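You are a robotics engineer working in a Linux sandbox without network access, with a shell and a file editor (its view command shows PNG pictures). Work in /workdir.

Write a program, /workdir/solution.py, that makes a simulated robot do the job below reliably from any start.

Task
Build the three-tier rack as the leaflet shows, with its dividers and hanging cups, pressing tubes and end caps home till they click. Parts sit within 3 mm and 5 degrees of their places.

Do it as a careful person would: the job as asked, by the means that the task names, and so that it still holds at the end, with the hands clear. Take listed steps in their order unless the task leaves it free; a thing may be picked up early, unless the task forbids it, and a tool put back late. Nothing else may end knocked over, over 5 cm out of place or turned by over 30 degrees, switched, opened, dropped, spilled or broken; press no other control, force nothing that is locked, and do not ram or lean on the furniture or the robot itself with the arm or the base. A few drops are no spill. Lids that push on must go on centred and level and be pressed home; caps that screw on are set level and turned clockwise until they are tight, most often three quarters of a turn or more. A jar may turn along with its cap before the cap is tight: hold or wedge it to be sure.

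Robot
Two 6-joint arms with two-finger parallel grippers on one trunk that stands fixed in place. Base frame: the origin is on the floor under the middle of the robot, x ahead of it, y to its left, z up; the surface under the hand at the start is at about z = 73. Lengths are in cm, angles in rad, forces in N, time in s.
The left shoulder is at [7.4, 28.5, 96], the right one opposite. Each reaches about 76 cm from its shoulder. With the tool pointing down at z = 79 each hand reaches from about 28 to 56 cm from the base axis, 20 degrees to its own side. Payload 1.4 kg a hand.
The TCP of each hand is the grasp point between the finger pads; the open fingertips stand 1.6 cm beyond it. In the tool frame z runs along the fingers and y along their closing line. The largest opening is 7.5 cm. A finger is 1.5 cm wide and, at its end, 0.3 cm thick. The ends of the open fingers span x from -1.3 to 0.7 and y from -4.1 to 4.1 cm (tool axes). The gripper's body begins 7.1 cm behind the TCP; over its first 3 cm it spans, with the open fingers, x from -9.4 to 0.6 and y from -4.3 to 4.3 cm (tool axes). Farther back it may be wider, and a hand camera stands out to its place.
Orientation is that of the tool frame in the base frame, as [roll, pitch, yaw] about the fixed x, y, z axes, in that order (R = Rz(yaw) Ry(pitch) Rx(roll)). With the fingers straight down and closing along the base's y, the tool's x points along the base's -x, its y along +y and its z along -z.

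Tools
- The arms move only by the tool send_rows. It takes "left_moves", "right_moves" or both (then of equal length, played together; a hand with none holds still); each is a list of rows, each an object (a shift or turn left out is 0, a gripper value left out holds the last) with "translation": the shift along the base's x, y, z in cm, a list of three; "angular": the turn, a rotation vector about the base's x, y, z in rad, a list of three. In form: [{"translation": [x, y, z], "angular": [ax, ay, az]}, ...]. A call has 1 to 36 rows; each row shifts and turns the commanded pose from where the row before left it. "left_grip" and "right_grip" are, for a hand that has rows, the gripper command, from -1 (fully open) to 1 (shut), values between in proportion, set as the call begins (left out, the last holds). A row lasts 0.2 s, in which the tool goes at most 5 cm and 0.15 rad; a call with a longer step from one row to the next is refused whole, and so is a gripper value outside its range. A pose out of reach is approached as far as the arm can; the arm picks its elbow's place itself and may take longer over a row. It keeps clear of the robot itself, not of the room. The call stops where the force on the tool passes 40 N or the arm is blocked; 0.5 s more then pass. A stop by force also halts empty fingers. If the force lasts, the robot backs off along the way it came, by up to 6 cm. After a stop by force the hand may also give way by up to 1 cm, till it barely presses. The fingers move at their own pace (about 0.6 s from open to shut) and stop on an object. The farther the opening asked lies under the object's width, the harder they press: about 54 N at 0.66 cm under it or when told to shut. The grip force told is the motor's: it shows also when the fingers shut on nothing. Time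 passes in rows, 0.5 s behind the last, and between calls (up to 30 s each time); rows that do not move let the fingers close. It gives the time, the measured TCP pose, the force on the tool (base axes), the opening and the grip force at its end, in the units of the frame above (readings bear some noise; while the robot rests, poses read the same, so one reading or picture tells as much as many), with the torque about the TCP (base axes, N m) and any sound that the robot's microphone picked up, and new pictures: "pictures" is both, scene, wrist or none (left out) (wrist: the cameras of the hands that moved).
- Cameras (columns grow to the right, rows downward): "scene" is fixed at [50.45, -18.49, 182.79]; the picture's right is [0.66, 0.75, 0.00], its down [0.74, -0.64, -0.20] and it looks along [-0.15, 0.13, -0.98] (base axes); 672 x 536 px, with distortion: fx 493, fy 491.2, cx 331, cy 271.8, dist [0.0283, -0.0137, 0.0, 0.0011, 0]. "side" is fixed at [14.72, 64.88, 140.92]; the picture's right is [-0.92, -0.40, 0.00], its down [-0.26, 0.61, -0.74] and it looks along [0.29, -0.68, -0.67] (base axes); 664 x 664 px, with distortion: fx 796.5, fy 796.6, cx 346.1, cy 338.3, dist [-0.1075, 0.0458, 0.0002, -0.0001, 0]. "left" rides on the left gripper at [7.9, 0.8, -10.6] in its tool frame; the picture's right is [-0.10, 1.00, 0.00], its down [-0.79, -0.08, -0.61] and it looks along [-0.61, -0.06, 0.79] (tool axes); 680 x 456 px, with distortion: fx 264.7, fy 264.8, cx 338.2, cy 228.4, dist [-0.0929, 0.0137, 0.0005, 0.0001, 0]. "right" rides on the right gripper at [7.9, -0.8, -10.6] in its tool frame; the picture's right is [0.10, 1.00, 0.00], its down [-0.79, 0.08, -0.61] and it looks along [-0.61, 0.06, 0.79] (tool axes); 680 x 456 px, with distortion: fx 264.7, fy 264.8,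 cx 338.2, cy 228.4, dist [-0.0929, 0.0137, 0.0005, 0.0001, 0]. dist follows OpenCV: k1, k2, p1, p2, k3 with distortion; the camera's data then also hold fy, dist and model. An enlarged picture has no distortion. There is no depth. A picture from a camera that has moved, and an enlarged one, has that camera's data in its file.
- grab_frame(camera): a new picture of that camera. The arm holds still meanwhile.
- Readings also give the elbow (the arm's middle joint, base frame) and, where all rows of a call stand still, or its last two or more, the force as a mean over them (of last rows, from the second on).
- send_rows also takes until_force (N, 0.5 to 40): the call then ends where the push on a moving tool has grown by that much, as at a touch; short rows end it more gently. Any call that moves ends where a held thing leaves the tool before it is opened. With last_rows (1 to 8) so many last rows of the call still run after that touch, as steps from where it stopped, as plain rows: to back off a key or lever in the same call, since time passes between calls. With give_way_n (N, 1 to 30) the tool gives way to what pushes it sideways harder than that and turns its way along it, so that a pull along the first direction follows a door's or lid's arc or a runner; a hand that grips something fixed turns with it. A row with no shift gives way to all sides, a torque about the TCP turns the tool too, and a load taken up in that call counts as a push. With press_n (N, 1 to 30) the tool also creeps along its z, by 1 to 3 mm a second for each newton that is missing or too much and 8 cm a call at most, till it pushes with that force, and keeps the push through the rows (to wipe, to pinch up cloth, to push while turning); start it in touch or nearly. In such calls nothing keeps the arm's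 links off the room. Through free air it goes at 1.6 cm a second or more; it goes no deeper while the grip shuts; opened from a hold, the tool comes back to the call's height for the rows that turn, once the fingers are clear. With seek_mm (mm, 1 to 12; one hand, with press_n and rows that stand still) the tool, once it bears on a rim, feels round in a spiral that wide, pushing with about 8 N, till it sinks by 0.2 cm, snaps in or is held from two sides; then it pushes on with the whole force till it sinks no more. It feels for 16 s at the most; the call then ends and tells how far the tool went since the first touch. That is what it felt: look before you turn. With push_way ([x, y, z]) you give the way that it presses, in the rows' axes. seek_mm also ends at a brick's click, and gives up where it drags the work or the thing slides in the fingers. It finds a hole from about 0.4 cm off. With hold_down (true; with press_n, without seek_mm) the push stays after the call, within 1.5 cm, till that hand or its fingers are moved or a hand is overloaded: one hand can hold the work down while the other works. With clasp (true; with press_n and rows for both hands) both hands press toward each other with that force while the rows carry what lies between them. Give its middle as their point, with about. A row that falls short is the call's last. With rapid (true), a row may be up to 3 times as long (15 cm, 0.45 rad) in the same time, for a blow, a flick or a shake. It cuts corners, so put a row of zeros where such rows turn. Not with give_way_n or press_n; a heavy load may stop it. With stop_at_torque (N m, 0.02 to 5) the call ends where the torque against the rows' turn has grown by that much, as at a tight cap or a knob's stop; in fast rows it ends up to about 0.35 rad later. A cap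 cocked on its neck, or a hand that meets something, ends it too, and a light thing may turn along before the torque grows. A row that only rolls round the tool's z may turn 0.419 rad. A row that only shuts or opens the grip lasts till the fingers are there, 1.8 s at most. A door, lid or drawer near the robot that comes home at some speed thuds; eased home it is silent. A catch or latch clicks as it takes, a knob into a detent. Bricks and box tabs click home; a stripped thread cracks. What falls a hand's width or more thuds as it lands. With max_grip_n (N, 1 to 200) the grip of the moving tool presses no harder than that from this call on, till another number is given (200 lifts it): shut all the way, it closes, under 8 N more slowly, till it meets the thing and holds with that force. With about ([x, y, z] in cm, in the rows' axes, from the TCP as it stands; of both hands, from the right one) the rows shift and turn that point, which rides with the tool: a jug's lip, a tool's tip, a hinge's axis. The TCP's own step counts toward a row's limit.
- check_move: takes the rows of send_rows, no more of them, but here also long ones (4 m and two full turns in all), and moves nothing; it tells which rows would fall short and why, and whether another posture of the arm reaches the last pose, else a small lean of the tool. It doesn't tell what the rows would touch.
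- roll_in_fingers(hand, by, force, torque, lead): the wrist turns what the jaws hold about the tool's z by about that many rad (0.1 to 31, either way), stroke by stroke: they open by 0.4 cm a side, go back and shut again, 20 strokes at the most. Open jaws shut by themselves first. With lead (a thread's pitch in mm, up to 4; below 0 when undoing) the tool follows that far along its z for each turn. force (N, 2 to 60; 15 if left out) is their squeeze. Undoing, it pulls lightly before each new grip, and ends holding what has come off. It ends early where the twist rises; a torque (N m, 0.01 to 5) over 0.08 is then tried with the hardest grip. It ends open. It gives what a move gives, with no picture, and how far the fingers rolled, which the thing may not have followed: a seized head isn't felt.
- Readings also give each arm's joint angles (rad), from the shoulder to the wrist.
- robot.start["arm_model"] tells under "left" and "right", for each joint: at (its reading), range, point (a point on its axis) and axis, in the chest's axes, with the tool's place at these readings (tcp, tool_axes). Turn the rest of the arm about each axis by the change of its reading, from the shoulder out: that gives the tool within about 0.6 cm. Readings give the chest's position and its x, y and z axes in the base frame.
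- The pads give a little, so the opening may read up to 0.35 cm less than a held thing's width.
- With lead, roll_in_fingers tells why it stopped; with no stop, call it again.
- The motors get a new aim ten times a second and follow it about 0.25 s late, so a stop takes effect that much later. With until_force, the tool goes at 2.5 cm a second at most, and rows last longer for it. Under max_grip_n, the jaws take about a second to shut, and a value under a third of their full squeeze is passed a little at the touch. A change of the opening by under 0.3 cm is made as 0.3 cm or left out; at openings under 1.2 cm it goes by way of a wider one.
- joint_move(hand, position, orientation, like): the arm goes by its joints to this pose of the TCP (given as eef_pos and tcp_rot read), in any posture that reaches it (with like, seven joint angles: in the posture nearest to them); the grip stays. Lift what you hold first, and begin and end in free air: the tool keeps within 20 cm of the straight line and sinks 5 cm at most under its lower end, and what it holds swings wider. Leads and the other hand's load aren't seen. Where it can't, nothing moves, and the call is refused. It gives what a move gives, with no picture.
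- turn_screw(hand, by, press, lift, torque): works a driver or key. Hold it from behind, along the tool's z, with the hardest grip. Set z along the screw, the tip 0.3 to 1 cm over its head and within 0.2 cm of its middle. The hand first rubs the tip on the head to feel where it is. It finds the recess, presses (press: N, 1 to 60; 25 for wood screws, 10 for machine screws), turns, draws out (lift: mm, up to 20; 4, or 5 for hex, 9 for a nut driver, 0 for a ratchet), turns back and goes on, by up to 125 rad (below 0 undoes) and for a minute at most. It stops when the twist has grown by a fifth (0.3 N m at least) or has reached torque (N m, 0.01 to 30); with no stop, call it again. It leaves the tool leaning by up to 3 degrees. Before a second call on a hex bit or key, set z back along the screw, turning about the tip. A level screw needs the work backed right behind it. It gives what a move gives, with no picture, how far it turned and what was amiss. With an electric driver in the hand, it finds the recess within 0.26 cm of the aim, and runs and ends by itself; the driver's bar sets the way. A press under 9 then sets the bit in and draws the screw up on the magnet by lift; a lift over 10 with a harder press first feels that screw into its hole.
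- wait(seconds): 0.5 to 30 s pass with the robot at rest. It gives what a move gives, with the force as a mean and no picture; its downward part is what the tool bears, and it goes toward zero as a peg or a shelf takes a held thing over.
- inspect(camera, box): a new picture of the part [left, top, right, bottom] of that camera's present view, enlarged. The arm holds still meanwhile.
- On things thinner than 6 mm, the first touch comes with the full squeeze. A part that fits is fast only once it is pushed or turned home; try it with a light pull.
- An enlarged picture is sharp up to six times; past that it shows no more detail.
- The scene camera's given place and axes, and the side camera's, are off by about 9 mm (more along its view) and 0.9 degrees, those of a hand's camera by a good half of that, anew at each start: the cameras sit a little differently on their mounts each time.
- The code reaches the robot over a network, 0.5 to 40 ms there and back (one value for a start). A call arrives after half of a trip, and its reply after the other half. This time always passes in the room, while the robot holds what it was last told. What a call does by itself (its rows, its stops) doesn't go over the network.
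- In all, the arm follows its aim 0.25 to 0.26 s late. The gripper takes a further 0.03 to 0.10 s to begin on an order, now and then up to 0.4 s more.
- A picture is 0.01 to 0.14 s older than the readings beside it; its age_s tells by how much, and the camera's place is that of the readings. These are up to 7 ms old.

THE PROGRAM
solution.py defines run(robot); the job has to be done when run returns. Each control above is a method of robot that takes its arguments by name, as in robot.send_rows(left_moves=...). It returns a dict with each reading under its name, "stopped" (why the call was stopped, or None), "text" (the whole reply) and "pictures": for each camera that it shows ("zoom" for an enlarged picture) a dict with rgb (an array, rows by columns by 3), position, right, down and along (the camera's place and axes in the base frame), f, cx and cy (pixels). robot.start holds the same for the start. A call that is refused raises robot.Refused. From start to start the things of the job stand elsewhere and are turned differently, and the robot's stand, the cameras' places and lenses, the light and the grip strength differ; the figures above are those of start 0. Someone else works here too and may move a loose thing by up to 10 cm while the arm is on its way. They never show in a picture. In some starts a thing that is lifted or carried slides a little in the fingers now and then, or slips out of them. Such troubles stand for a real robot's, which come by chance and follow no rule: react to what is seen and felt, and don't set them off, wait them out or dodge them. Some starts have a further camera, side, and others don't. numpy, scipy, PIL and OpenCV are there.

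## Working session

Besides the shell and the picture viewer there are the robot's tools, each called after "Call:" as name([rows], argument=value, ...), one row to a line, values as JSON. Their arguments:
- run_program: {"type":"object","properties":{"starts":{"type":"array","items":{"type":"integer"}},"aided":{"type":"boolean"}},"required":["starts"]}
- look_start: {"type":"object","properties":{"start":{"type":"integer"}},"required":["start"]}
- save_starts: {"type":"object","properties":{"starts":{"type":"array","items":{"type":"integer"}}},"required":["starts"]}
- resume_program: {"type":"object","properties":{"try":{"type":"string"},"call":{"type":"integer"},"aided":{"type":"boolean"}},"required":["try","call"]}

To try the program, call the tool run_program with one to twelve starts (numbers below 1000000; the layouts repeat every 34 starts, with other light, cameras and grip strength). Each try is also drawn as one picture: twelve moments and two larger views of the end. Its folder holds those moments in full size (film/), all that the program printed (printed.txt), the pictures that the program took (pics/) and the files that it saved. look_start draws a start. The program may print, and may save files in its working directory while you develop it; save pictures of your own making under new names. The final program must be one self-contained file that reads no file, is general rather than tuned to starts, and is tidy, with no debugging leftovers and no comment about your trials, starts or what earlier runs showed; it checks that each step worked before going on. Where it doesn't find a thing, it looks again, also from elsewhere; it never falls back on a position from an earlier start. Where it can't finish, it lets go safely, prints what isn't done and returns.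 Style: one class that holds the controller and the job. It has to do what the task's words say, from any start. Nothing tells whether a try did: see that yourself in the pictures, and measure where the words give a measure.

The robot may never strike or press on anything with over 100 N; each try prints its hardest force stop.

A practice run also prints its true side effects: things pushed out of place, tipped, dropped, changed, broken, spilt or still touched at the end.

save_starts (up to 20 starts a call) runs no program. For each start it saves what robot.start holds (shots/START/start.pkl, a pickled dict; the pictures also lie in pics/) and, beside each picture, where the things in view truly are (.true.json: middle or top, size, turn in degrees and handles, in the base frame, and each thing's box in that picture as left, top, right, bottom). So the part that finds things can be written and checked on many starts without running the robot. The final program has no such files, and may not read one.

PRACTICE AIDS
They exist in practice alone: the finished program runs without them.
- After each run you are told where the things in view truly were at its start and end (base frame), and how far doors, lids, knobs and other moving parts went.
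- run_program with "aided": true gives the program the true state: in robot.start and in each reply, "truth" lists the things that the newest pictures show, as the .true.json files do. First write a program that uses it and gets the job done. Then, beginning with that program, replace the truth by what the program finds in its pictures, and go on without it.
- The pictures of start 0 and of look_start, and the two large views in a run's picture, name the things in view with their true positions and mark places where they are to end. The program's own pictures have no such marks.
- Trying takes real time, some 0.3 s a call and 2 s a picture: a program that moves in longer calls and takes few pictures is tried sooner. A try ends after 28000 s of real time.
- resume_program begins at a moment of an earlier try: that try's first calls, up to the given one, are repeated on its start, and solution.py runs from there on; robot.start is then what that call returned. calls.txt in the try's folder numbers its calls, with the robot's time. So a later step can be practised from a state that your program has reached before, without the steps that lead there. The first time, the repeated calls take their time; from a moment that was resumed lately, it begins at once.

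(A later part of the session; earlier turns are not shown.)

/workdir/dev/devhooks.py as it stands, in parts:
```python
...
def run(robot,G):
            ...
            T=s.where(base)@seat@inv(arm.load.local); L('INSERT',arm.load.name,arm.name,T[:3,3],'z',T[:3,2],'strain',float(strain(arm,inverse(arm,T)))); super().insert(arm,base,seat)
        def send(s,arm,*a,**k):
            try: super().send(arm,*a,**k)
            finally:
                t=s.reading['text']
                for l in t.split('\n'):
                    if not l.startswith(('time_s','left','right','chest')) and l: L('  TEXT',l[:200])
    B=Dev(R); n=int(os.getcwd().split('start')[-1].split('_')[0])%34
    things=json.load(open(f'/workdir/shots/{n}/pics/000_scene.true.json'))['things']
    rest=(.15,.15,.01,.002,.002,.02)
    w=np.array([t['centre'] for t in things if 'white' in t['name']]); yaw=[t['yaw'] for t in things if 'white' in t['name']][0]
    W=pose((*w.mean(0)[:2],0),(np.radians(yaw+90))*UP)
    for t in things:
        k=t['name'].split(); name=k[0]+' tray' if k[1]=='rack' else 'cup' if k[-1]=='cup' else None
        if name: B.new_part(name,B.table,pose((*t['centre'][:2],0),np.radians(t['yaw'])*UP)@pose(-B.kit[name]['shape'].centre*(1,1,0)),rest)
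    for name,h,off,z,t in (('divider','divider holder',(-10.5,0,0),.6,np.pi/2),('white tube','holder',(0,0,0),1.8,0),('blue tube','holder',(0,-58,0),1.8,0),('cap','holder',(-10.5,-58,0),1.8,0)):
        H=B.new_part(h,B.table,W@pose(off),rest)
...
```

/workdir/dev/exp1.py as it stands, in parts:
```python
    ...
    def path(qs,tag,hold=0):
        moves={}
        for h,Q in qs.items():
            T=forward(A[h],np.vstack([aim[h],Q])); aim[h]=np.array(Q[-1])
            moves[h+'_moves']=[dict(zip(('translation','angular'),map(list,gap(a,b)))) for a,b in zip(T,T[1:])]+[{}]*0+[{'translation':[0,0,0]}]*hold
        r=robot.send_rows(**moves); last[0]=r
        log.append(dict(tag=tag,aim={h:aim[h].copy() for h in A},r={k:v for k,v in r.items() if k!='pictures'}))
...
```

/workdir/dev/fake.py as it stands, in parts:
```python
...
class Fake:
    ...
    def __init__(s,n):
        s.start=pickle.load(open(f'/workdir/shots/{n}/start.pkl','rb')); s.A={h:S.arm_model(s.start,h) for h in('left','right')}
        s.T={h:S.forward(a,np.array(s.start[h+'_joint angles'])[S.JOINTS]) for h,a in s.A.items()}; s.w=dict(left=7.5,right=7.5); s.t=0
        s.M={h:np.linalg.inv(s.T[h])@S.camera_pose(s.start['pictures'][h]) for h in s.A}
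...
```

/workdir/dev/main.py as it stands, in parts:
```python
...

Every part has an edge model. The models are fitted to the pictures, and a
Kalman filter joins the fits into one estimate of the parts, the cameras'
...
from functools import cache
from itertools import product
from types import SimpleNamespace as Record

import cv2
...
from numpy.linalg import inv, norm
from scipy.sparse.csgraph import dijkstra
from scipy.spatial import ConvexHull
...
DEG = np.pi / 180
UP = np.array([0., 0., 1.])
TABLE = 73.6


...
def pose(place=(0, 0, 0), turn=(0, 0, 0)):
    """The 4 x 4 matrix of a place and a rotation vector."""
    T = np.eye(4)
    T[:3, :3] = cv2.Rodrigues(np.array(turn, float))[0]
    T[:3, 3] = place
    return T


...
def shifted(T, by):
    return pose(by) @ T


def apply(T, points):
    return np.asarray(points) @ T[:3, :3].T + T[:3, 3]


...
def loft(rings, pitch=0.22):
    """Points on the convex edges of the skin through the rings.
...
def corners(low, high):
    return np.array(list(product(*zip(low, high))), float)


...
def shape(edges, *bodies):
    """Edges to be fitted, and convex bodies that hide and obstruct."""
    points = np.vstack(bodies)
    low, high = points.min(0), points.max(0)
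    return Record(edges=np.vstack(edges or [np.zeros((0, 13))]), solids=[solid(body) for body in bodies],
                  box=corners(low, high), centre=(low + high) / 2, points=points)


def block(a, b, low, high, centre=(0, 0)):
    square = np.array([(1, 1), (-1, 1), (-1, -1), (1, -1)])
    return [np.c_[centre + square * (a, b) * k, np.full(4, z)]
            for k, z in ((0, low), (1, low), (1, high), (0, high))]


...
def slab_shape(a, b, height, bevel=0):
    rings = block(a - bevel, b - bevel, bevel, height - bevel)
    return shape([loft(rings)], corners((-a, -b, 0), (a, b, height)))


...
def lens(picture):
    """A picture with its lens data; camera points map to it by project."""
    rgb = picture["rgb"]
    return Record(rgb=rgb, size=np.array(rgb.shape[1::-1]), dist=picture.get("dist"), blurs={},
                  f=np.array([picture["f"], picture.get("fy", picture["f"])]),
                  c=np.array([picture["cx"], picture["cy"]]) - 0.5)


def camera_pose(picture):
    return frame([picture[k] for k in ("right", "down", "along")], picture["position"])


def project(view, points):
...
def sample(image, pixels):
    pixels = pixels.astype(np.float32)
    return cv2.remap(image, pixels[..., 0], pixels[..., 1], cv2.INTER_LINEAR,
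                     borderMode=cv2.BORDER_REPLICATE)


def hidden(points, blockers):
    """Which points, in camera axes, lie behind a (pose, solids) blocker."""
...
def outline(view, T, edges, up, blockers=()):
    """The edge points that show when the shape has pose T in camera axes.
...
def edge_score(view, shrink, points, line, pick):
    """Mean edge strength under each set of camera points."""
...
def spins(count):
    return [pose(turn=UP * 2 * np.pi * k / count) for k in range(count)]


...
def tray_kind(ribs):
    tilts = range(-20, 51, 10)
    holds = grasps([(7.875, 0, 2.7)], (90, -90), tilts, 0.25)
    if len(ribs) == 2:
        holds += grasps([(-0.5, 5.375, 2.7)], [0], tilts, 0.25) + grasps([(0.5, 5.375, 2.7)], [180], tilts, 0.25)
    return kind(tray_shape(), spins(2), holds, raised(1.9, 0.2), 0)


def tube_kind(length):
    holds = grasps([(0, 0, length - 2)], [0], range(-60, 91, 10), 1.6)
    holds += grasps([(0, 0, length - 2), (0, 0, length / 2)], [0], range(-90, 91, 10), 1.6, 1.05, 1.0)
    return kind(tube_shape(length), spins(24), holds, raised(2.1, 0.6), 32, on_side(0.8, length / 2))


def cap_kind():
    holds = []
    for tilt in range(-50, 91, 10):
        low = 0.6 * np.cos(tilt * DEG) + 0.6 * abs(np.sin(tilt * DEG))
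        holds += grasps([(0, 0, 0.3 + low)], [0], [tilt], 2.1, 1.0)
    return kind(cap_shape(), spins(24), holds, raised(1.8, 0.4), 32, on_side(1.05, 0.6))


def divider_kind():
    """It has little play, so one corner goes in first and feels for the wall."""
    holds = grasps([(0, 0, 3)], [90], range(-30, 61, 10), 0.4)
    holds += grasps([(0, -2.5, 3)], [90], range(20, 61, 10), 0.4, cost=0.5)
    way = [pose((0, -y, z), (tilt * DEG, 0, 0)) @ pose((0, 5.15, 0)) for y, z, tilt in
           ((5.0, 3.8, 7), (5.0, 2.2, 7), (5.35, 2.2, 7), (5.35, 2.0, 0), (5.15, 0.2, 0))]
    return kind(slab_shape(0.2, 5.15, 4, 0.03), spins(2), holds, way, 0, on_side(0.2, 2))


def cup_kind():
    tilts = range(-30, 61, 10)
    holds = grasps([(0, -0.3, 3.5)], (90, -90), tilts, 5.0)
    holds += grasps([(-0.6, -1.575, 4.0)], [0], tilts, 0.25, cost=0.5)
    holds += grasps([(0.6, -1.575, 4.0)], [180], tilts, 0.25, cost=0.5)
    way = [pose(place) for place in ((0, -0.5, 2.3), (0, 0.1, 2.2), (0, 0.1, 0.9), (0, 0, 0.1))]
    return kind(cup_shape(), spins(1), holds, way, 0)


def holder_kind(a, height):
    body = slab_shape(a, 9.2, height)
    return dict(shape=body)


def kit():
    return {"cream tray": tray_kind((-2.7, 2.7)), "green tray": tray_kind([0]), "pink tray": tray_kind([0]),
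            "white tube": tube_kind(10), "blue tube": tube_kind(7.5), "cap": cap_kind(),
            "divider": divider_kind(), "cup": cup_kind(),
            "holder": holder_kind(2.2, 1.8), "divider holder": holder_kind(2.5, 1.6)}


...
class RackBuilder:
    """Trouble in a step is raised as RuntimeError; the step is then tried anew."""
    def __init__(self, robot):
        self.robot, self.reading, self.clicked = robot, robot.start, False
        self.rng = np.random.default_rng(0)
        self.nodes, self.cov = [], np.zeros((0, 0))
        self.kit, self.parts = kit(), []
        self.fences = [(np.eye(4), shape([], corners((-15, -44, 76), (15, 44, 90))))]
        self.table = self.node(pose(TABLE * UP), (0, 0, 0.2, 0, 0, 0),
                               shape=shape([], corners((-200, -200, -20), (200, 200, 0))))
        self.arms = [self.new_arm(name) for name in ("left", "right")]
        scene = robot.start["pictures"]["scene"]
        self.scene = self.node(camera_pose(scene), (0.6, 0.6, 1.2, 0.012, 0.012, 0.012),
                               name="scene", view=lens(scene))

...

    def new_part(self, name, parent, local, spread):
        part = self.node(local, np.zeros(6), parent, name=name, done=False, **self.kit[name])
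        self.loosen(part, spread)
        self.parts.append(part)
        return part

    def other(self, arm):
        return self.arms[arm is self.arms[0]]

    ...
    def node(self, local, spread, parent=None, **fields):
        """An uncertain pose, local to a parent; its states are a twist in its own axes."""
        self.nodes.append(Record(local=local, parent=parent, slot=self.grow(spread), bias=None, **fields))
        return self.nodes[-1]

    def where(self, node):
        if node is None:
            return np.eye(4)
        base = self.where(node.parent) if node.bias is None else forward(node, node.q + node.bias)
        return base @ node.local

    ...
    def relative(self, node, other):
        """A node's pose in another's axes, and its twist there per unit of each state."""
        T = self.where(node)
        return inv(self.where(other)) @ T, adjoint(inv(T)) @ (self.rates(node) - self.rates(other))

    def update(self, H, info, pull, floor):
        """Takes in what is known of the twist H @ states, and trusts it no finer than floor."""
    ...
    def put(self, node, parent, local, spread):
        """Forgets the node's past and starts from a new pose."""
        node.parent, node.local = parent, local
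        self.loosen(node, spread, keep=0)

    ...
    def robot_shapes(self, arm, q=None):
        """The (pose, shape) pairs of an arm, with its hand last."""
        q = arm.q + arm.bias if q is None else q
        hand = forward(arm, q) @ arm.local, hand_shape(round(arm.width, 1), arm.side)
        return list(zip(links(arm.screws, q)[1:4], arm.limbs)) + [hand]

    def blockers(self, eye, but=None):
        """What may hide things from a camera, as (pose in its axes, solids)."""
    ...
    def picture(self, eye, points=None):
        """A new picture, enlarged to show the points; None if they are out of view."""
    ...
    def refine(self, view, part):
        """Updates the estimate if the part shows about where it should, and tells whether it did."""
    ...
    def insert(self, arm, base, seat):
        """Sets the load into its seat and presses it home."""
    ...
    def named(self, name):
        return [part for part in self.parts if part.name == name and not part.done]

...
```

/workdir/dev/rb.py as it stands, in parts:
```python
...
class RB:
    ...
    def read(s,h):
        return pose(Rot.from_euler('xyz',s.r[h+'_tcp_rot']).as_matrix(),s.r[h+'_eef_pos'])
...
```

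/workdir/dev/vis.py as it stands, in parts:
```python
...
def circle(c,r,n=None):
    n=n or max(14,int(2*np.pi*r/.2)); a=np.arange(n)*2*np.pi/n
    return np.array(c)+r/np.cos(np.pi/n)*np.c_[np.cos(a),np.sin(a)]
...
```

View /workdir/dev/g.png

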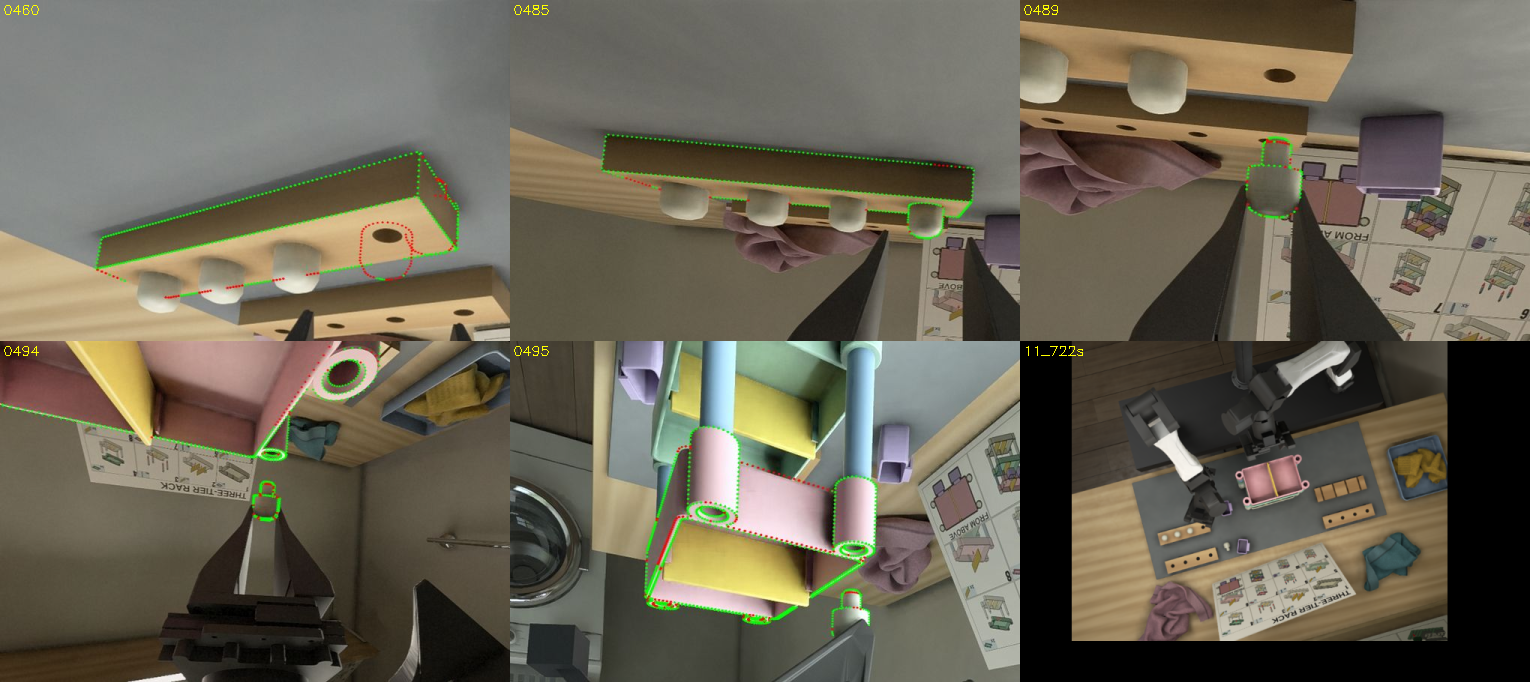

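```bash
cd /workdir
cat > dev/t6.py <<'E'
import sys,pickle,json; sys.path.insert(0,'/workdir/dev'); import numpy as np,cv2
from main import *
np.set_printoptions(precision=2,suppress=True,linewidth=170)
ims=[]
for n in range(34):
    st=pickle.load(open(f'shots/{n}/start.pkl','rb')); p=st['pictures']['scene']; v=lens(p); C=camera_pose(p)
    th=json.load(open(f'shots/{n}/pics/000_scene.true.json'))['things']
    w=np.array([t['centre'] for t in th if 'white' in t['name']]).mean(0); x0,y0=w[0]-10.5,w[1]-28
    xs=x0+np.arange(22,-26,-0.35); ys=y0+np.arange(52,-52,-0.35)
    P=np.stack(np.broadcast_arrays(xs[:,None],ys[None],73.6),-1); u=project(v,apply(inv(C),P))
    im=sample(v.rgb,u)[...,::-1].copy(); im[((u<0)|(u>v.size)).any(-1)]=0
    cv2.putText(im,'%d'%n,(2,12),0,.45,(0,255,255)); ims.append(im)
ims.append(ims[0]*0)
cv2.imwrite('dev/g.png',np.vstack([np.hstack(ims[i:i+5]) for i in range(0,35,5)]))
E
python3 dev/t6.py
```

```text
(no output)
```

View /workdir/dev/g.png

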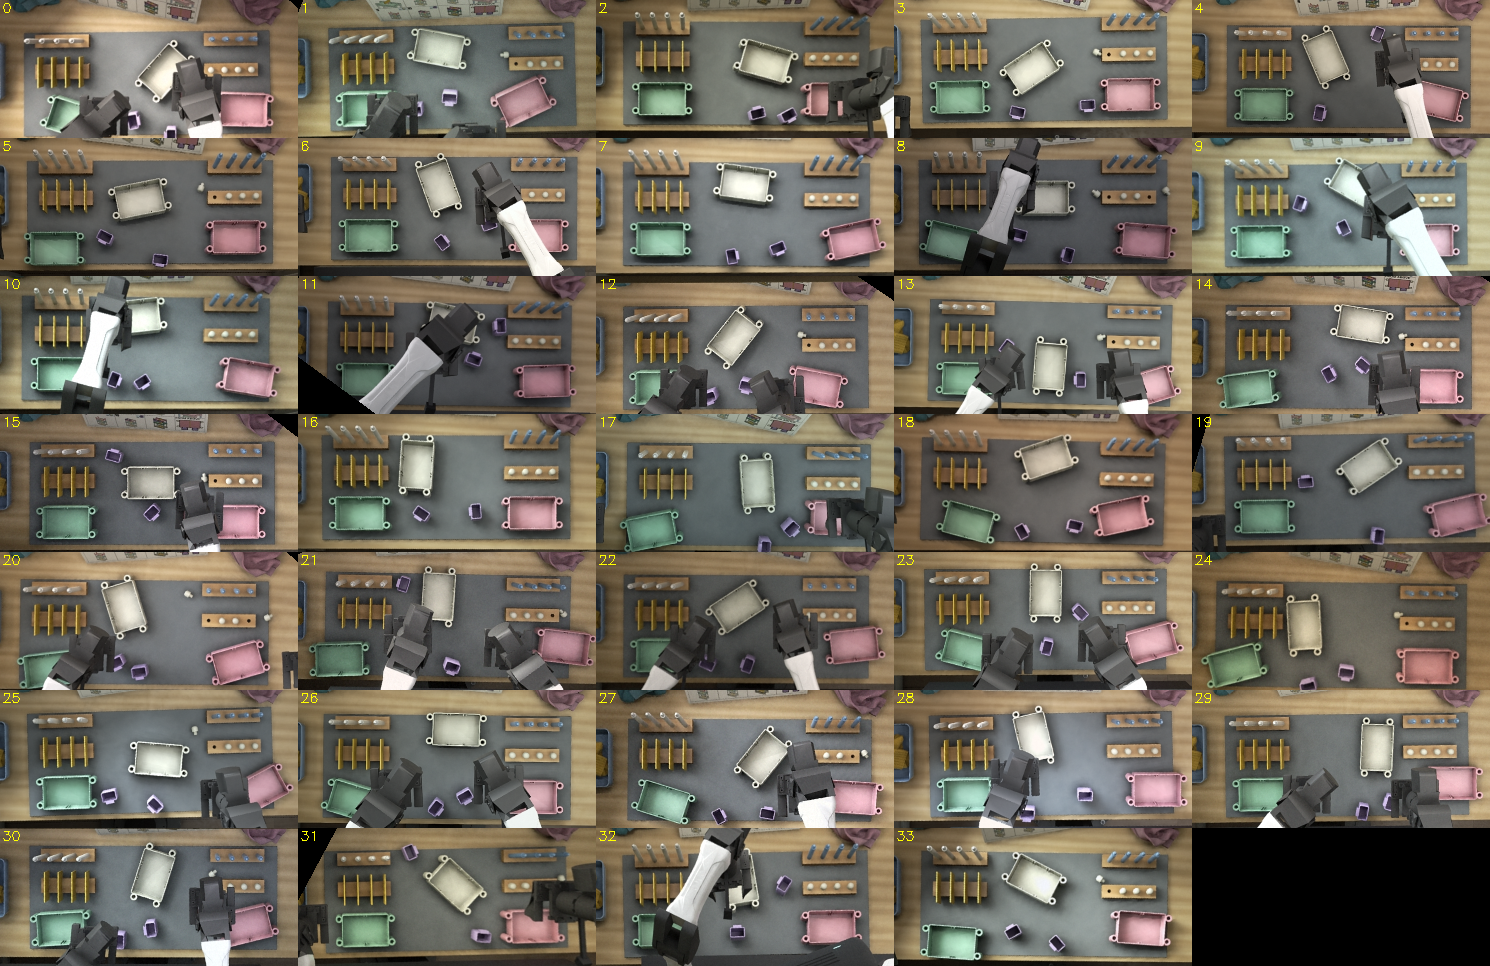

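```bash
cd /workdir; cat > dev/t7.py <<'E'
import sys,pickle,json; sys.path.insert(0,'/workdir/dev'); import numpy as np,cv2
from main import *
from fake import Fake
np.set_printoptions(precision=2,suppress=True,linewidth=170)
S={}
for n in range(34):
    F=Fake(n); B=RackBuilder(F)
    things=json.load(open(f'/workdir/shots/{n}/pics/000_scene.true.json'))['things']
    w=np.array([t['centre'] for t in things if 'white' in t['name']]); W=pose((*w.mean(0)[:2],0))
    rest=(.1,.1,.01,.002,.002,.02)
    for t in things:
        k=t['name'].split(); name=k[0]+' tray' if k[1]=='rack' else 'cup' if k[-1]=='cup' else None
        if name: B.new_part(name,B.table,pose((*t['centre'][:2],0),np.radians(t['yaw'])*UP)@pose(-B.kit[name]['shape'].centre*(1,1,0)),rest)
    for name,h,off,z,t in (('divider','divider holder',(-10.5,0,0),.6,np.pi/2),('white tube','holder',(0,0,0),1.8,0),('blue tube','holder',(0,-58,0),1.8,0),('cap','holder',(-10.5,-58,0),1.8,0)):
        H=B.new_part(h,B.table,W@pose(off),rest)
        for y in (-2.3,2.3): B.new_part(name,H,pose((0,y,z),t*UP),(.05,.05,.02,.005,.005,.005))
    p=F.start['pictures']['scene']; v=Record(eye=B.scene,**vars(lens(p)))
    for q in B.parts:
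        if 'tray' in q.name or 'holder' in q.name: B.refine(v,q)
    lg=np.log(v.rgb+4.); ch=np.stack([lg[...,0]-lg[...,1],lg[...,2]-lg[...,1],lg.mean(-1)],-1)
    back=inv(B.where(B.scene)); bl=B.blockers(B.scene)
    def at(P,but=None):
        X=apply(back,P); X=X[~hidden(X,B.blockers(B.scene,but))]; return sample(ch,project(v,X)[None])[0] if len(X) else np.zeros((0,3))
    g=np.array(list(product(np.arange(-30,2),np.arange(-68,12),[73.6])))+W[:3,3]; m=np.median(at(g),0); S.setdefault('mat',[]).append(m)
    S.setdefault('table',[]).append(np.median(at(np.array(list(product(np.arange(-30,0),np.arange(-85,-78),[73.6])))+W[:3,3]),0)-m)
    for q in B.parts:
        T=B.where(q); u=project(v,apply(back@T,q.shape.points)); mask=np.zeros(ch.shape[:2],np.uint8); cv2.fillConvexPoly(mask,cv2.convexHull(np.round(u*4).astype(np.int32)),1,shift=2); mask=cv2.erode(mask,np.ones((2,2),np.uint8))
        X=apply(back@T,q.shape.box)
        if hidden(X,[(back@T,b.solids) for a in B.arms for T,b in B.robot_shapes(a)]).any() or mask.sum()<5: continue
        S.setdefault(q.name,[]).append(np.median(ch[mask>0],0)-m)
for k,v in S.items(): v=np.array(v); print('%15s'%k,len(v),np.median(v,0),np.percentile(v,4,0),np.percentile(v,96,0))
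E
python3 dev/t7.py
```

```text
            mat 34 [-0.03 -0.01  4.64] [-0.1  -0.07  4.31] [0.03 0.03 4.85]
          table 34 [ 0.17 -0.27  0.32] [ 0.15 -0.3   0.03] [ 0.19 -0.24  0.52]
            cup 55 [ 0.15  0.25 -0.19] [ 0.13  0.18 -0.76] [0.17 0.29 0.34]
 divider holder 25 [ 0.26 -0.39 -0.19] [ 0.23 -0.5  -0.36] [ 0.28 -0.3  -0.04]
        divider 65 [ 0.22 -0.75 -0.34] [ 0.16 -0.95 -0.75] [ 0.25 -0.55  0.22]
         holder 86 [ 0.22 -0.28  0.1 ] [ 0.19 -0.32 -0.17] [ 0.24 -0.23  0.37]
     white tube 68 [ 0.1  -0.12  0.23] [ 0.07 -0.2  -0.23] [ 0.11 -0.07  0.5 ]
      blue tube 68 [-0.05  0.08 -0.  ] [-0.11  0.03 -0.29] [0.01 0.13 0.35]
            cap 63 [ 0.06 -0.1   0.61] [ 0.04 -0.13  0.45] [ 0.07 -0.07  0.85]
     cream tray 25 [ 0.04 -0.08  0.55] [ 0.03 -0.09  0.46] [ 0.04 -0.06  0.61]
     green tray 19 [-0.23 -0.16  0.17] [-0.24 -0.18  0.09] [-0.18 -0.12  0.28]
      pink tray 15 [0.33 0.05 0.35] [0.29 0.04 0.23] [0.34 0.06 0.51]
```

```bash
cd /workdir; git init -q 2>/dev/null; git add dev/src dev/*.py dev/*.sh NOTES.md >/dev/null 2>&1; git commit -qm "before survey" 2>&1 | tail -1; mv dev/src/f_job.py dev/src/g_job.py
cat >> dev/src/b_vis.py <<'E'


TINTS = {"mat": (0, 0, 0), "shade": (0, 0, -0.12), "wood": (0.21, -0.28, 0.03), "cream": (0.04, -0.08, 0.13),
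         "green": (-0.23, -0.16, 0.04), "pink": (0.33, 0.05, 0.08), "yellow": (0.22, -0.62, -0.02),
         "blue": (-0.14, 0.13, 0.03), "purple": (0.15, 0.24, -0.03)}


def tints(view):
    """For each pixel, red and blue against green, and a little of the brightness."""
    logs = cv2.log(cv2.GaussianBlur(view.rgb.astype(np.float32) + 4, (0, 0), 0.7))
    return logs @ np.float32([(1, 0, 0.08), (-1, -1, 0.08), (0, 1, 0.08)])


def likeness(view, tint):
    """For each pixel, the odds that it has this tint rather than another, given the mat's grey."""
    if tint not in view.blurs:
        seen = tints(view) - view.eye.grey
        odds = {name: 1 / (0.002 + ((seen - np.float32(t)) ** 2).sum(-1)) ** 3 for name, t in TINTS.items()}
        view.blurs[tint] = odds[tint] / sum(odds.values())
    return view.blurs[tint]


def silhouette(view, things):
    """The pixels that (pose, solids) things cover."""
    mask = np.zeros(view.size[::-1], np.uint8)
    for T, solids in things:
        for X in (apply(T, s.points) for s in solids):
            if X[:, 2].min() > 1:
                u = project(view, X).clip(-2000, 3000) * 8
                cv2.fillConvexPoly(mask, cv2.convexHull(u.round().astype(np.int32)), 1, shift=3)
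    return mask > 0


def raster(a, b, z=0.0, step=0.4):
    """A level grid of points with half sides a and b."""
    return np.stack(np.broadcast_arrays(np.arange(-a, a, step)[:, None], np.arange(-b, b, step), z), -1)
E
cat > dev/src/f_find.py <<'E'

    # ------------------------------------------------------------ finding things

    def from_above(self, view, image, points):
        """An image's values at points of the base frame, and zero where they are out of view."""
        X = apply(inv(self.where(view.eye)), points)
        u = project(view, X)
        return sample(image, u) * ((u > 0) & (u < view.size) & (abs(X[..., :2]) < 1.5 * X[..., 2:])).all(-1)

    def find_mat(self):
        """Finds the grey mat on the wood, and fences off the leaflet behind it and the basket beside it."""
        view = self.picture(self.scene)
        grey = np.exp(-(tints(view)[..., :2] ** 2).sum(-1) / 0.04)
        grid, guesses = raster(45, 75, step=0.5), []
        for yaw in np.arange(-15, 16, 3) * DEG:
            points = apply(pose((45, 0, TABLE), yaw * UP), grid)
            seen = self.from_above(view, grey, points)
            inner, outer = (cv2.boxFilter(seen, -1, (int(4 * MAT[1]) + k, int(4 * MAT[0]) + k), normalize=False,
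                                          borderType=cv2.BORDER_CONSTANT) for k in (0, 8))
            score = 4 * inner - 3 * outer
            guesses.append((score.max(), pose(points.reshape(-1, 3)[score.argmax()], yaw * UP)))
        self.put(self.table, None, max(guesses, key=lambda guess: guess[0])[1], (2, 2, 0.2, 0, 0, 0.03))
        self.refine(view, self.table)

    def overview(self, eye):
        """A whole picture, with the mat's grey in it and the pixels that known things take up."""
        view = self.picture(eye)
        view.taken = cv2.dilate(silhouette(view, self.blockers(eye)).astype(np.uint8), None) > 0
        points = apply(self.where(self.table), raster(*MAT, step=1))
        free = self.from_above(view, np.float32(~view.taken), points) > 0.5
        if free.sum() > 100:
            seen = sample(tints(view), project(view, apply(inv(self.where(eye)), points)))[free]
            eye.grey = np.median(seen[norm(seen[:, :2], axis=1) <= np.median(norm(seen[:, :2], axis=1))], 0)
        return view

    def sightings(self, view, part, rest):
        """The likeliest places for a part, from patches of its colour that nothing known explains."""
        taken = view.taken | silhouette(view, self.blockers(view.eye))
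        rim = -1.5 if part.tint == "wood" else 5
        points = apply(self.where(self.table), raster(*np.add(MAT, rim), apply(rest, part.shape.centre)[2]))
        seen = self.from_above(view, likeness(view, part.tint) * ~taken, points)
        size = np.sqrt(np.sort(np.ptp(part.shape.box, axis=0))[1:].prod()) / 0.4
        near, far = (cv2.GaussianBlur(seen, (0, 0), k * size, borderType=cv2.BORDER_CONSTANT) for k in (0.35, 0.9))
        score = near - far
        peaks = (score > 0.05) & (score == cv2.dilate(score, np.ones((int(size),) * 2)))
        return points[peaks][np.argsort(-score[peaks])[:6]]

    def cover(self, view, part, T):
        """How many more pixels of its colour than of others a part covers at pose T, and out of how many."""
        odds = likeness(view, part.tint)[silhouette(view, [(T, part.shape.solids)])]
        return (2 * odds - 1).sum(), max(len(odds), 1)

    def locate(self, part, root, rest, eye, spot):
        """Looks for a part near a spot, turned any way; root is what stands on the mat and carries it."""
        radius = norm(np.ptp(part.shape.box, axis=0)) / 2
        view = self.picture(eye, spot + corners([-radius - 1.5] * 2 + [-2], [radius + 1.5] * 2 + [2]))
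        if view is None:
            return False
        back, mat = inv(self.where(eye)), self.where(self.table)
        offsets = radius * raster(0.4, 0.4, step=0.05).reshape(-1, 3)
        shrink = int(np.clip(0.035 * radius * view.f[0] / apply(back, spot)[2], 2, 8))
        guesses = []
        for yaw in np.arange(0, 180 if len(part.turns) == 2 else 360, 10) * DEG:
            T = pose(turn=yaw * UP) @ mat @ rest
            T = shifted(T, (spot - apply(T, part.shape.centre)) * (1, 1, 0))
            line = outline(view, back @ T, part.shape.edges, T[2, :3], [(back @ T, part.shape.solids)])
            pick = slice(None, None, len(line.points) // 150 + 1)
            if len(line.points) > 25:
                scores = edge_score(view, shrink, apply(back, apply(T, line.points[pick]) + offsets[:, None]), line, pick)
                guesses.append((scores.max(), yaw, shifted(T, offsets[scores.argmax()])))
        fits, carry = [], inv(self.where(part)) @ self.where(root)
        for _, yaw, T in sorted(guesses, key=lambda guess: -guess[0]):
            if len(fits) < 4 and all(np.cos(yaw - other[1]) < 0.95 for other in fits):
                self.put(root, self.table, inv(mat) @ T @ carry, (0.4, 0.4, 0.02, 0.004, 0.004, 0.1))
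                fit = self.fit(view, part)
                fits.append((fit, yaw, root.local, self.cover(view, part, fit.T) if fit else (0, 1)))
        area = max([1] + [cover[1] for *_, cover in fits])
        fits = [(fit.quality + cover[0] / area, fit, local, cover[0] / cover[1]) for fit, _, local, cover in fits if fit]
        if not fits:
            return False
        _, fit, local, share = max(fits, key=lambda entry: entry[0])
        self.note("locate", part.name, spot, fit.quality, share, [round(f[0], 2) for f in fits])
        if fit.quality < 0.5 or share < -0.2:
            return False
        self.put(root, self.table, local, (0.4, 0.4, 0.02, 0.004, 0.004, 0.1))
        self.update(fit.H, fit.info, fit.pull, fit.floor)
        return True

    def unpack(self, holder, eye):
        """Finds which kind of part a holder carries, and in which of its places."""
        view = self.picture(eye, apply(self.where(holder), corners((-6, -10, 0), (6, 10, 13))))
        T, kinds = self.relative(holder, eye)[0], []
        for name in holder.carries:
            parts = [part for part in self.missing if part.name == name]
            covers = np.array([self.cover(view, part, T @ slot) for part, slot in zip(parts[:1] * 4, holder.slots)])
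            kinds.append((covers[:, 0].clip(0).sum() if parts else 0, parts, covers))
        self.note("unpack", holder.name, [(k[1][0].name, np.round(k[2][:, 0] / k[2][:, 1], 2).tolist(), int(k[0])) for k in kinds if k[1]])
        _, parts, covers = max(kinds, key=lambda entry: entry[0])
        for slot, (surplus, area) in zip(holder.slots, covers):
            if parts and surplus > -0.3 * area:
                self.put(parts[0], holder, slot, (0.05, 0.05, 0.02, 0.005, 0.005, 0.005))
                self.found(parts.pop(0))

    def found(self, part):
        self.missing = [other for other in self.missing if other is not part]
        self.parts.append(part)

    def lose(self, part):
        self.parts = [other for other in self.parts if other is not part]
        self.missing.append(part)

    def search(self, eye):
        """Looks for all missing parts with one camera."""
        view = self.overview(eye)
        for name in self.kit:
            for part in [part for part in self.missing if part.name == name and part in self.missing]:
                for spot in self.sightings(view, part, part.rest):
                    if self.locate(part, part, part.rest, eye, spot):
                        self.found(part)
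                        if name.endswith("holder"):
                            self.unpack(part, eye)
                        break
                else:
                    break
E
python3 - <<'E'
p='/workdir/dev/src/a_geom.py'
s=open(p).read()
s=s.replace("TABLE = 73.6\n","TABLE, MAT = 73.6, (18.0, 43.0)\n")
s=s.replace("from types import SimpleNamespace as Record\n","")
s=s.replace("from scipy.sparse.csgraph","from scipy.optimize import OptimizeResult\nfrom scipy.sparse.csgraph") if 0 else s
s=s.replace("TABLE, MAT = 73.6, (18.0, 43.0)\n","TABLE, MAT = 73.6, (18.0, 43.0)\nRecord = type(\"Record\", (SimpleNamespace,), {\"__eq__\": object.__eq__})\n")
s=s.replace("from itertools import product\n","from itertools import product\nfrom types import SimpleNamespace\n")
open(p,'w').write(s)

p='/workdir/dev/src/d_parts.py'
s=open(p).read()
a=s.index('def holder_kind')
s=s[:a]+'''def holder_kind(a, height, floor, turn, carries):
    slots = [pose((0, y, floor), turn * UP) for y in (-6.9, -2.3, 2.3, 6.9)]
    return dict(shape=slab_shape(a, 9.2, height), turns=spins(2), rest=np.eye(4), slots=slots, carries=carries)


def kit():
    """Each kind of part with its number and its tint, in the order in which to look for them."""
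    return {"green tray": (1, "green", tray_kind([0])), "pink tray": (1, "pink", tray_kind([0])),
            "cream tray": (1, "cream", tray_kind((-2.7, 2.7))),
            "divider holder": (1, "yellow", holder_kind(2.5, 1.6, 0.6, np.pi / 2, ["divider"])),
            "holder": (3, "wood", holder_kind(2.2, 1.8, 1.8, 0, ["white tube", "blue tube", "cap"])),
            "cup": (2, "purple", cup_kind()), "divider": (4, "yellow", divider_kind()),
            "blue tube": (4, "blue", tube_kind(7.5)), "white tube": (4, "cream", tube_kind(10)),
            "cap": (4, "cream", cap_kind())}
'''
s=s.replace('''           ((5.0, 3.8, 7), (5.0, 2.2, 7), (5.35, 2.2, 7), (5.35, 2.0, 0), (5.15, 0.2, 0))]''','''           ((5.0, 3.8, 8), (5.0, 2.0, 8), (5.5, 2.0, 8), (5.5, 1.9, 0), (5.25, 0.2, 0))]''')
s=s.replace('''((0, -0.5, 2.3), (0, 0.1, 2.2), (0, 0.1, 0.9), (0, 0, 0.1))''','''((0, -1.2, 2.3), (0, 0.25, 2.3), (0, 0.25, 0.7), (0, 0.1, 0.1))''')
open(p,'w').write(s)

p='/workdir/dev/src/e_core.py'
s=open(p).read()
s=s.replace('''        self.kit, self.parts = kit(), []
''','''        self.kit, self.parts = kit(), []
        self.missing = [self.node(np.eye(4), np.zeros(6), name=name, tint=tint, done=False, **fields)
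                        for name, (count, tint, fields) in self.kit.items() for _ in range(count)]
''')
s=s.replace('''        self.table = self.node(pose(TABLE * UP), (0, 0, 0.2, 0, 0, 0),
                               shape=shape([], corners((-200, -200, -20), (200, 200, 0))))''','''        self.table = self.node(pose(TABLE * UP), np.zeros(6), name="mat", shape=shape(
            [loft(block(*MAT, -0.3, 0)[1:], 1.0)], corners((-200, -200, -20), (200, 200, 0))))''')
a=s.index('    def new_part'); b=s.index('    def other(')
s=s[:a]+s[b:]
open(p,'w').write(s)
E
cat > dev/t8.py <<'E'
"""offline survey test: t8.py first last  (zoom emulated from the start picture, arms not parked)"""
import sys,pickle,json,time; sys.path.insert(0,'/workdir/dev'); import numpy as np,cv2
import main; from main import *
from fake import Fake
np.set_printoptions(precision=2,suppress=True,linewidth=190)
V='-v' in sys.argv
class Zoom(Fake):
    def inspect(s,camera,box):
        p=dict(s.start['pictures'][camera]); v=lens(p); k=v.size[0]/(box[2]-box[0]); f=p['f']*k
        cx,cy=(p['cx']-box[0])*k,(p['cy']-box[1])*k
        x,y=np.meshgrid((np.arange(v.size[0])+.5-cx)/f,(np.arange(v.size[1])+.5-cy)/f)
        u=project(v,np.stack([x,y,0*x+1],-1)).astype(np.float32)
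        p.update(rgb=cv2.remap(p['rgb'],u[...,0],u[...,1],cv2.INTER_CUBIC),f=f,fy=f,cx=cx,cy=cy,dist=None); return dict(pictures={'zoom':p})
class D(RackBuilder):
    def note(s,*a):
        if V: print('   ',*[np.round(x,2) if isinstance(x,float) else x for x in a])
ims=[]
for n in map(int,[a for a in sys.argv[1:] if a!='-v']):
    t=time.time(); F=Zoom(n); B=D(F); B.find_mat(); B.search(B.scene)
    v=lens(F.start['pictures']['scene']); im=(255*(v.rgb[...,::-1]/255.)**.7).astype(np.uint8); im=cv2.resize(im,None,fx=2,fy=2); back=inv(B.where(B.scene))
    for p in B.parts+[B.table]:
        T=back@B.where(p); l=outline(v,T,p.shape.edges,UP,[(T,p.shape.solids)])
        for u in project(v,apply(T,l.points)): cv2.circle(im,tuple(np.round((2*u+.5)*8).astype(int)),3,(0,0,255) if p.parent is B.table else (255,0,0),-1,cv2.LINE_AA,3)
    u=project(v,apply(back@B.where(B.table),corners((-22,-48,0),(20,48,0))))*2; lo=u.min(0).clip(0).astype(int); hi=u.max(0).astype(int); cv2.imwrite('/tmp/s%d.png'%n,im[lo[1]:hi[1],lo[0]:hi[0]])
    th=json.load(open(f'/workdir/shots/{n}/pics/000_scene.true.json'))['things']; cups=[t for t in th if 'cup' in t['name']]; err=[]
    for p in B.named('cup'):
        T=B.where(p); c=min(cups,key=lambda t:norm(t['centre'][:2]-T[:2,3])); err.append(int((np.degrees(np.arctan2(T[1,0],T[0,0]))-c['yaw']+180)%360-180))
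    print(n,'%.0fs'%(time.time()-t),'missing',[p.name for p in B.missing],'loose',[p.name for p in B.parts if p.parent is B.table and p.name.split()[-1] in('cap','tube','divider')],'cupyaw',err)
E
dev/build.sh; python3 dev/t8.py 3 18 -v
```

```text
bash: line 106: git: command not found
    locate green tray [38.3 38.3 75.4] 0.78 0.9139386 [np.float64(1.67), np.float64(1.67), np.float64(1.67), np.float64(0.76)]
    locate pink tray [ 38.96 -20.75  75.38] 0.75 0.9055188 [np.float64(1.65), np.float64(1.65), np.float64(1.65), np.float64(0.69)]
    locate cream tray [47.09 13.74 75.38] 0.76 0.7387811 [np.float64(1.5), np.float64(0.89), np.float64(1.19), np.float64(0.58)]
    locate divider holder [51.14 42.46 74.38] 0.61 -0.33753365 [np.float64(0.27), np.float64(-0.28), np.float64(-0.28), np.float64(0.27)]
    locate holder [62.44 40.99 74.48] 0.62 0.5512575 [np.float64(1.16), np.float64(1.14), np.float64(0.21), np.float64(0.1)]
    unpack holder [('white tube', [0.31, 0.14, 0.13, 0.02], 2857), ('blue tube', [-1.0, -1.0, -1.0, -1.0], 0), ('cap', [-0.21, -0.52, -0.51, -0.6], 0)]
    locate holder [51.6  35.38 74.48] 0.32 0.38414958 [np.float64(0.7), np.float64(0.09), np.float64(-0.18), np.float64(0.62)]
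    locate holder [ 52.17 -16.22  74.48] 0.92 0.6383611 [np.float64(1.54), np.float64(1.54), np.float64(1.54), np.float64(-0.3)]
    unpack holder [('blue tube', [-1.0, -1.0, -1.0, -1.0], 0), ('cap', [0.43, 0.48, 0.54, -0.98], 2542)]
    locate holder [ 62.52 -21.63  74.48] 0.76 0.3817627 [np.float64(1.14), np.float64(0.63), np.float64(0.72), np.float64(0.42)]
    unpack holder [('blue tube', [-0.11, -0.25, -0.2, -0.1], 0), ('cap', [-0.94, -0.94, -0.91, -0.86], 0)]
    locate cup [34.42 -5.43 76.  ] 0.66 0.6549399 [np.float64(1.29), np.float64(1.1), np.float64(1.28), np.float64(0.81)]
    locate cup [31.88 18.55 76.  ] 0.65 0.68655384 [np.float64(1.3), np.float64(1.05), np.float64(0.62), np.float64(1.32)]
    locate divider [50.92 45.44 73.78] 0.37 -0.36138234 [np.float64(-0.25), np.float64(-0.31), np.float64(0.02), np.float64(-0.01)]
    locate blue tube [ 65.66 -30.1   74.38] 0.19 -0.44690168 [np.float64(-0.3), np.float64(-0.26), np.float64(-0.57), np.float64(-0.52)]
    locate blue tube [ 65.62 -20.1   74.38] 0.28 -0.5513751 [np.float64(-0.37), np.float64(-0.45), np.float64(-0.29), np.float64(-0.26)]
    locate blue tube [ 66.04 -24.9   74.38] 0.21 -0.4884978 [np.float64(-0.26), np.float64(-0.43), np.float64(-0.33), np.float64(-0.5)]
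    locate blue tube [ 65.59 -14.9   74.38] 0.2 -0.4650694 [np.float64(-0.26), np.float64(-0.29), np.float64(-0.46), np.float64(-0.57)]
    locate cap [71.11  4.73 74.63] 0.36 0.8741295 [np.float64(1.15), np.float64(1.08), np.float64(1.24), np.float64(1.08)]
    locate cap [69.15 -4.88 74.63] 0.32 0.94678104 [np.float64(1.19), np.float64(1.16), np.float64(1.13), np.float64(1.19)]
    locate cap [53.17 -8.95 74.63] 0.27 0.7665584 [np.float64(1.01), np.float64(0.98), np.float64(0.79), np.float64(0.55)]
    locate cap [69.53 -0.08 74.63] 0.31 0.3905836 [np.float64(0.18), np.float64(0.7), np.float64(0.53), np.float64(0.53)]
    locate cap [71.88 10.73 74.63] 0.19 -0.25845787 [np.float64(-0.48), np.float64(-0.35), np.float64(-0.37), np.float64(-0.05)]
    locate cap [ 66.39 -15.3   74.63] 0.43 -0.73675984 [np.float64(-0.31), np.float64(-0.44), np.float64(-0.51), np.float64(-0.43)]
3 9s missing ['divider holder', 'divider', 'divider', 'divider', 'divider', 'blue tube', 'blue tube', 'blue tube', 'blue tube', 'cap'] loose [] cupyaw [0, 0]
    locate green tray [31.  26.2 75.4] 0.76 0.93064815 [np.float64(1.63), np.float64(1.63), np.float64(1.62), np.float64(0.31)]
    locate pink tray [ 32.85 -26.85  75.37] 0.68 0.9145945 [np.float64(1.56), np.float64(1.56), np.float64(1.54), np.float64(0.69)]
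    locate cream tray [52.6  -1.79 75.36] 0.67 0.72908306 [np.float64(1.4), np.float64(1.4), np.float64(0.77), np.float64(0.58)]
    locate divider holder [46.15 32.69 74.36] 0.49 -0.28948358 [np.float64(0.21), np.float64(-0.32), np.float64(0.21), np.float64(-0.26)]
    locate divider holder [19.27 42.68 74.36] 0.57 -0.9977026 [np.float64(-0.55), np.float64(-0.38), np.float64(-0.51), np.float64(-0.38)]
    locate holder [ 56.43 -33.22  74.46] 0.7 0.39924088 [np.float64(1.1), np.float64(1.09), np.float64(0.54), np.float64(0.13)]
    unpack holder [('white tube', [-0.92, -0.83, -0.74, -0.68], 0), ('blue tube', [0.09, -0.09, -0.06, 0.14], 935), ('cap', [-0.93, -0.89, -0.86, -0.7], 0)]
    locate holder [ 44.23 -30.93  74.46] 0.75 0.57807976 [np.float64(1.32), np.float64(1.32), np.float64(-0.48), np.float64(-0.12)]
    unpack holder [('white tube', [-0.24, -0.3, -0.34, -0.34], 0), ('cap', [0.71, 0.68, 0.69, 0.71], 5855)]
    locate holder [46.21 24.84 74.46] 0.33 0.33912742 [np.float64(0.67), np.float64(0.59), np.float64(-0.24), np.float64(-0.09)]
    locate holder [55.82 24.87 74.46] 0.62 0.6320663 [np.float64(1.25), np.float64(1.25), np.float64(0.44), np.float64(0.68)]
    unpack holder [('white tube', [-0.01, -0.09, 0.0, 0.25], 1218)]
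    locate cup [25.91  6.98 75.98] 0.66 0.5718552 [np.float64(1.21), np.float64(0.84), np.float64(0.85), np.float64(1.23)]
    locate cup [ 27.85 -11.33  75.98] 0.5 0.5173982 [np.float64(0.99), np.float64(0.6), np.float64(0.98), np.float64(0.66)]
    locate divider [45.77 35.54 73.76] 0.3 -0.3293671 [np.float64(-0.16), np.float64(-0.25), np.float64(-0.03), np.float64(-0.03)]
    locate divider [18.94 44.34 73.76] 0.34 -0.37933397 [np.float64(-0.06), np.float64(-0.04), np.float64(-0.1), np.float64(-0.57)]
18 6s missing ['divider holder', 'divider', 'divider', 'divider', 'divider'] loose [] cupyaw [0, -1]
```

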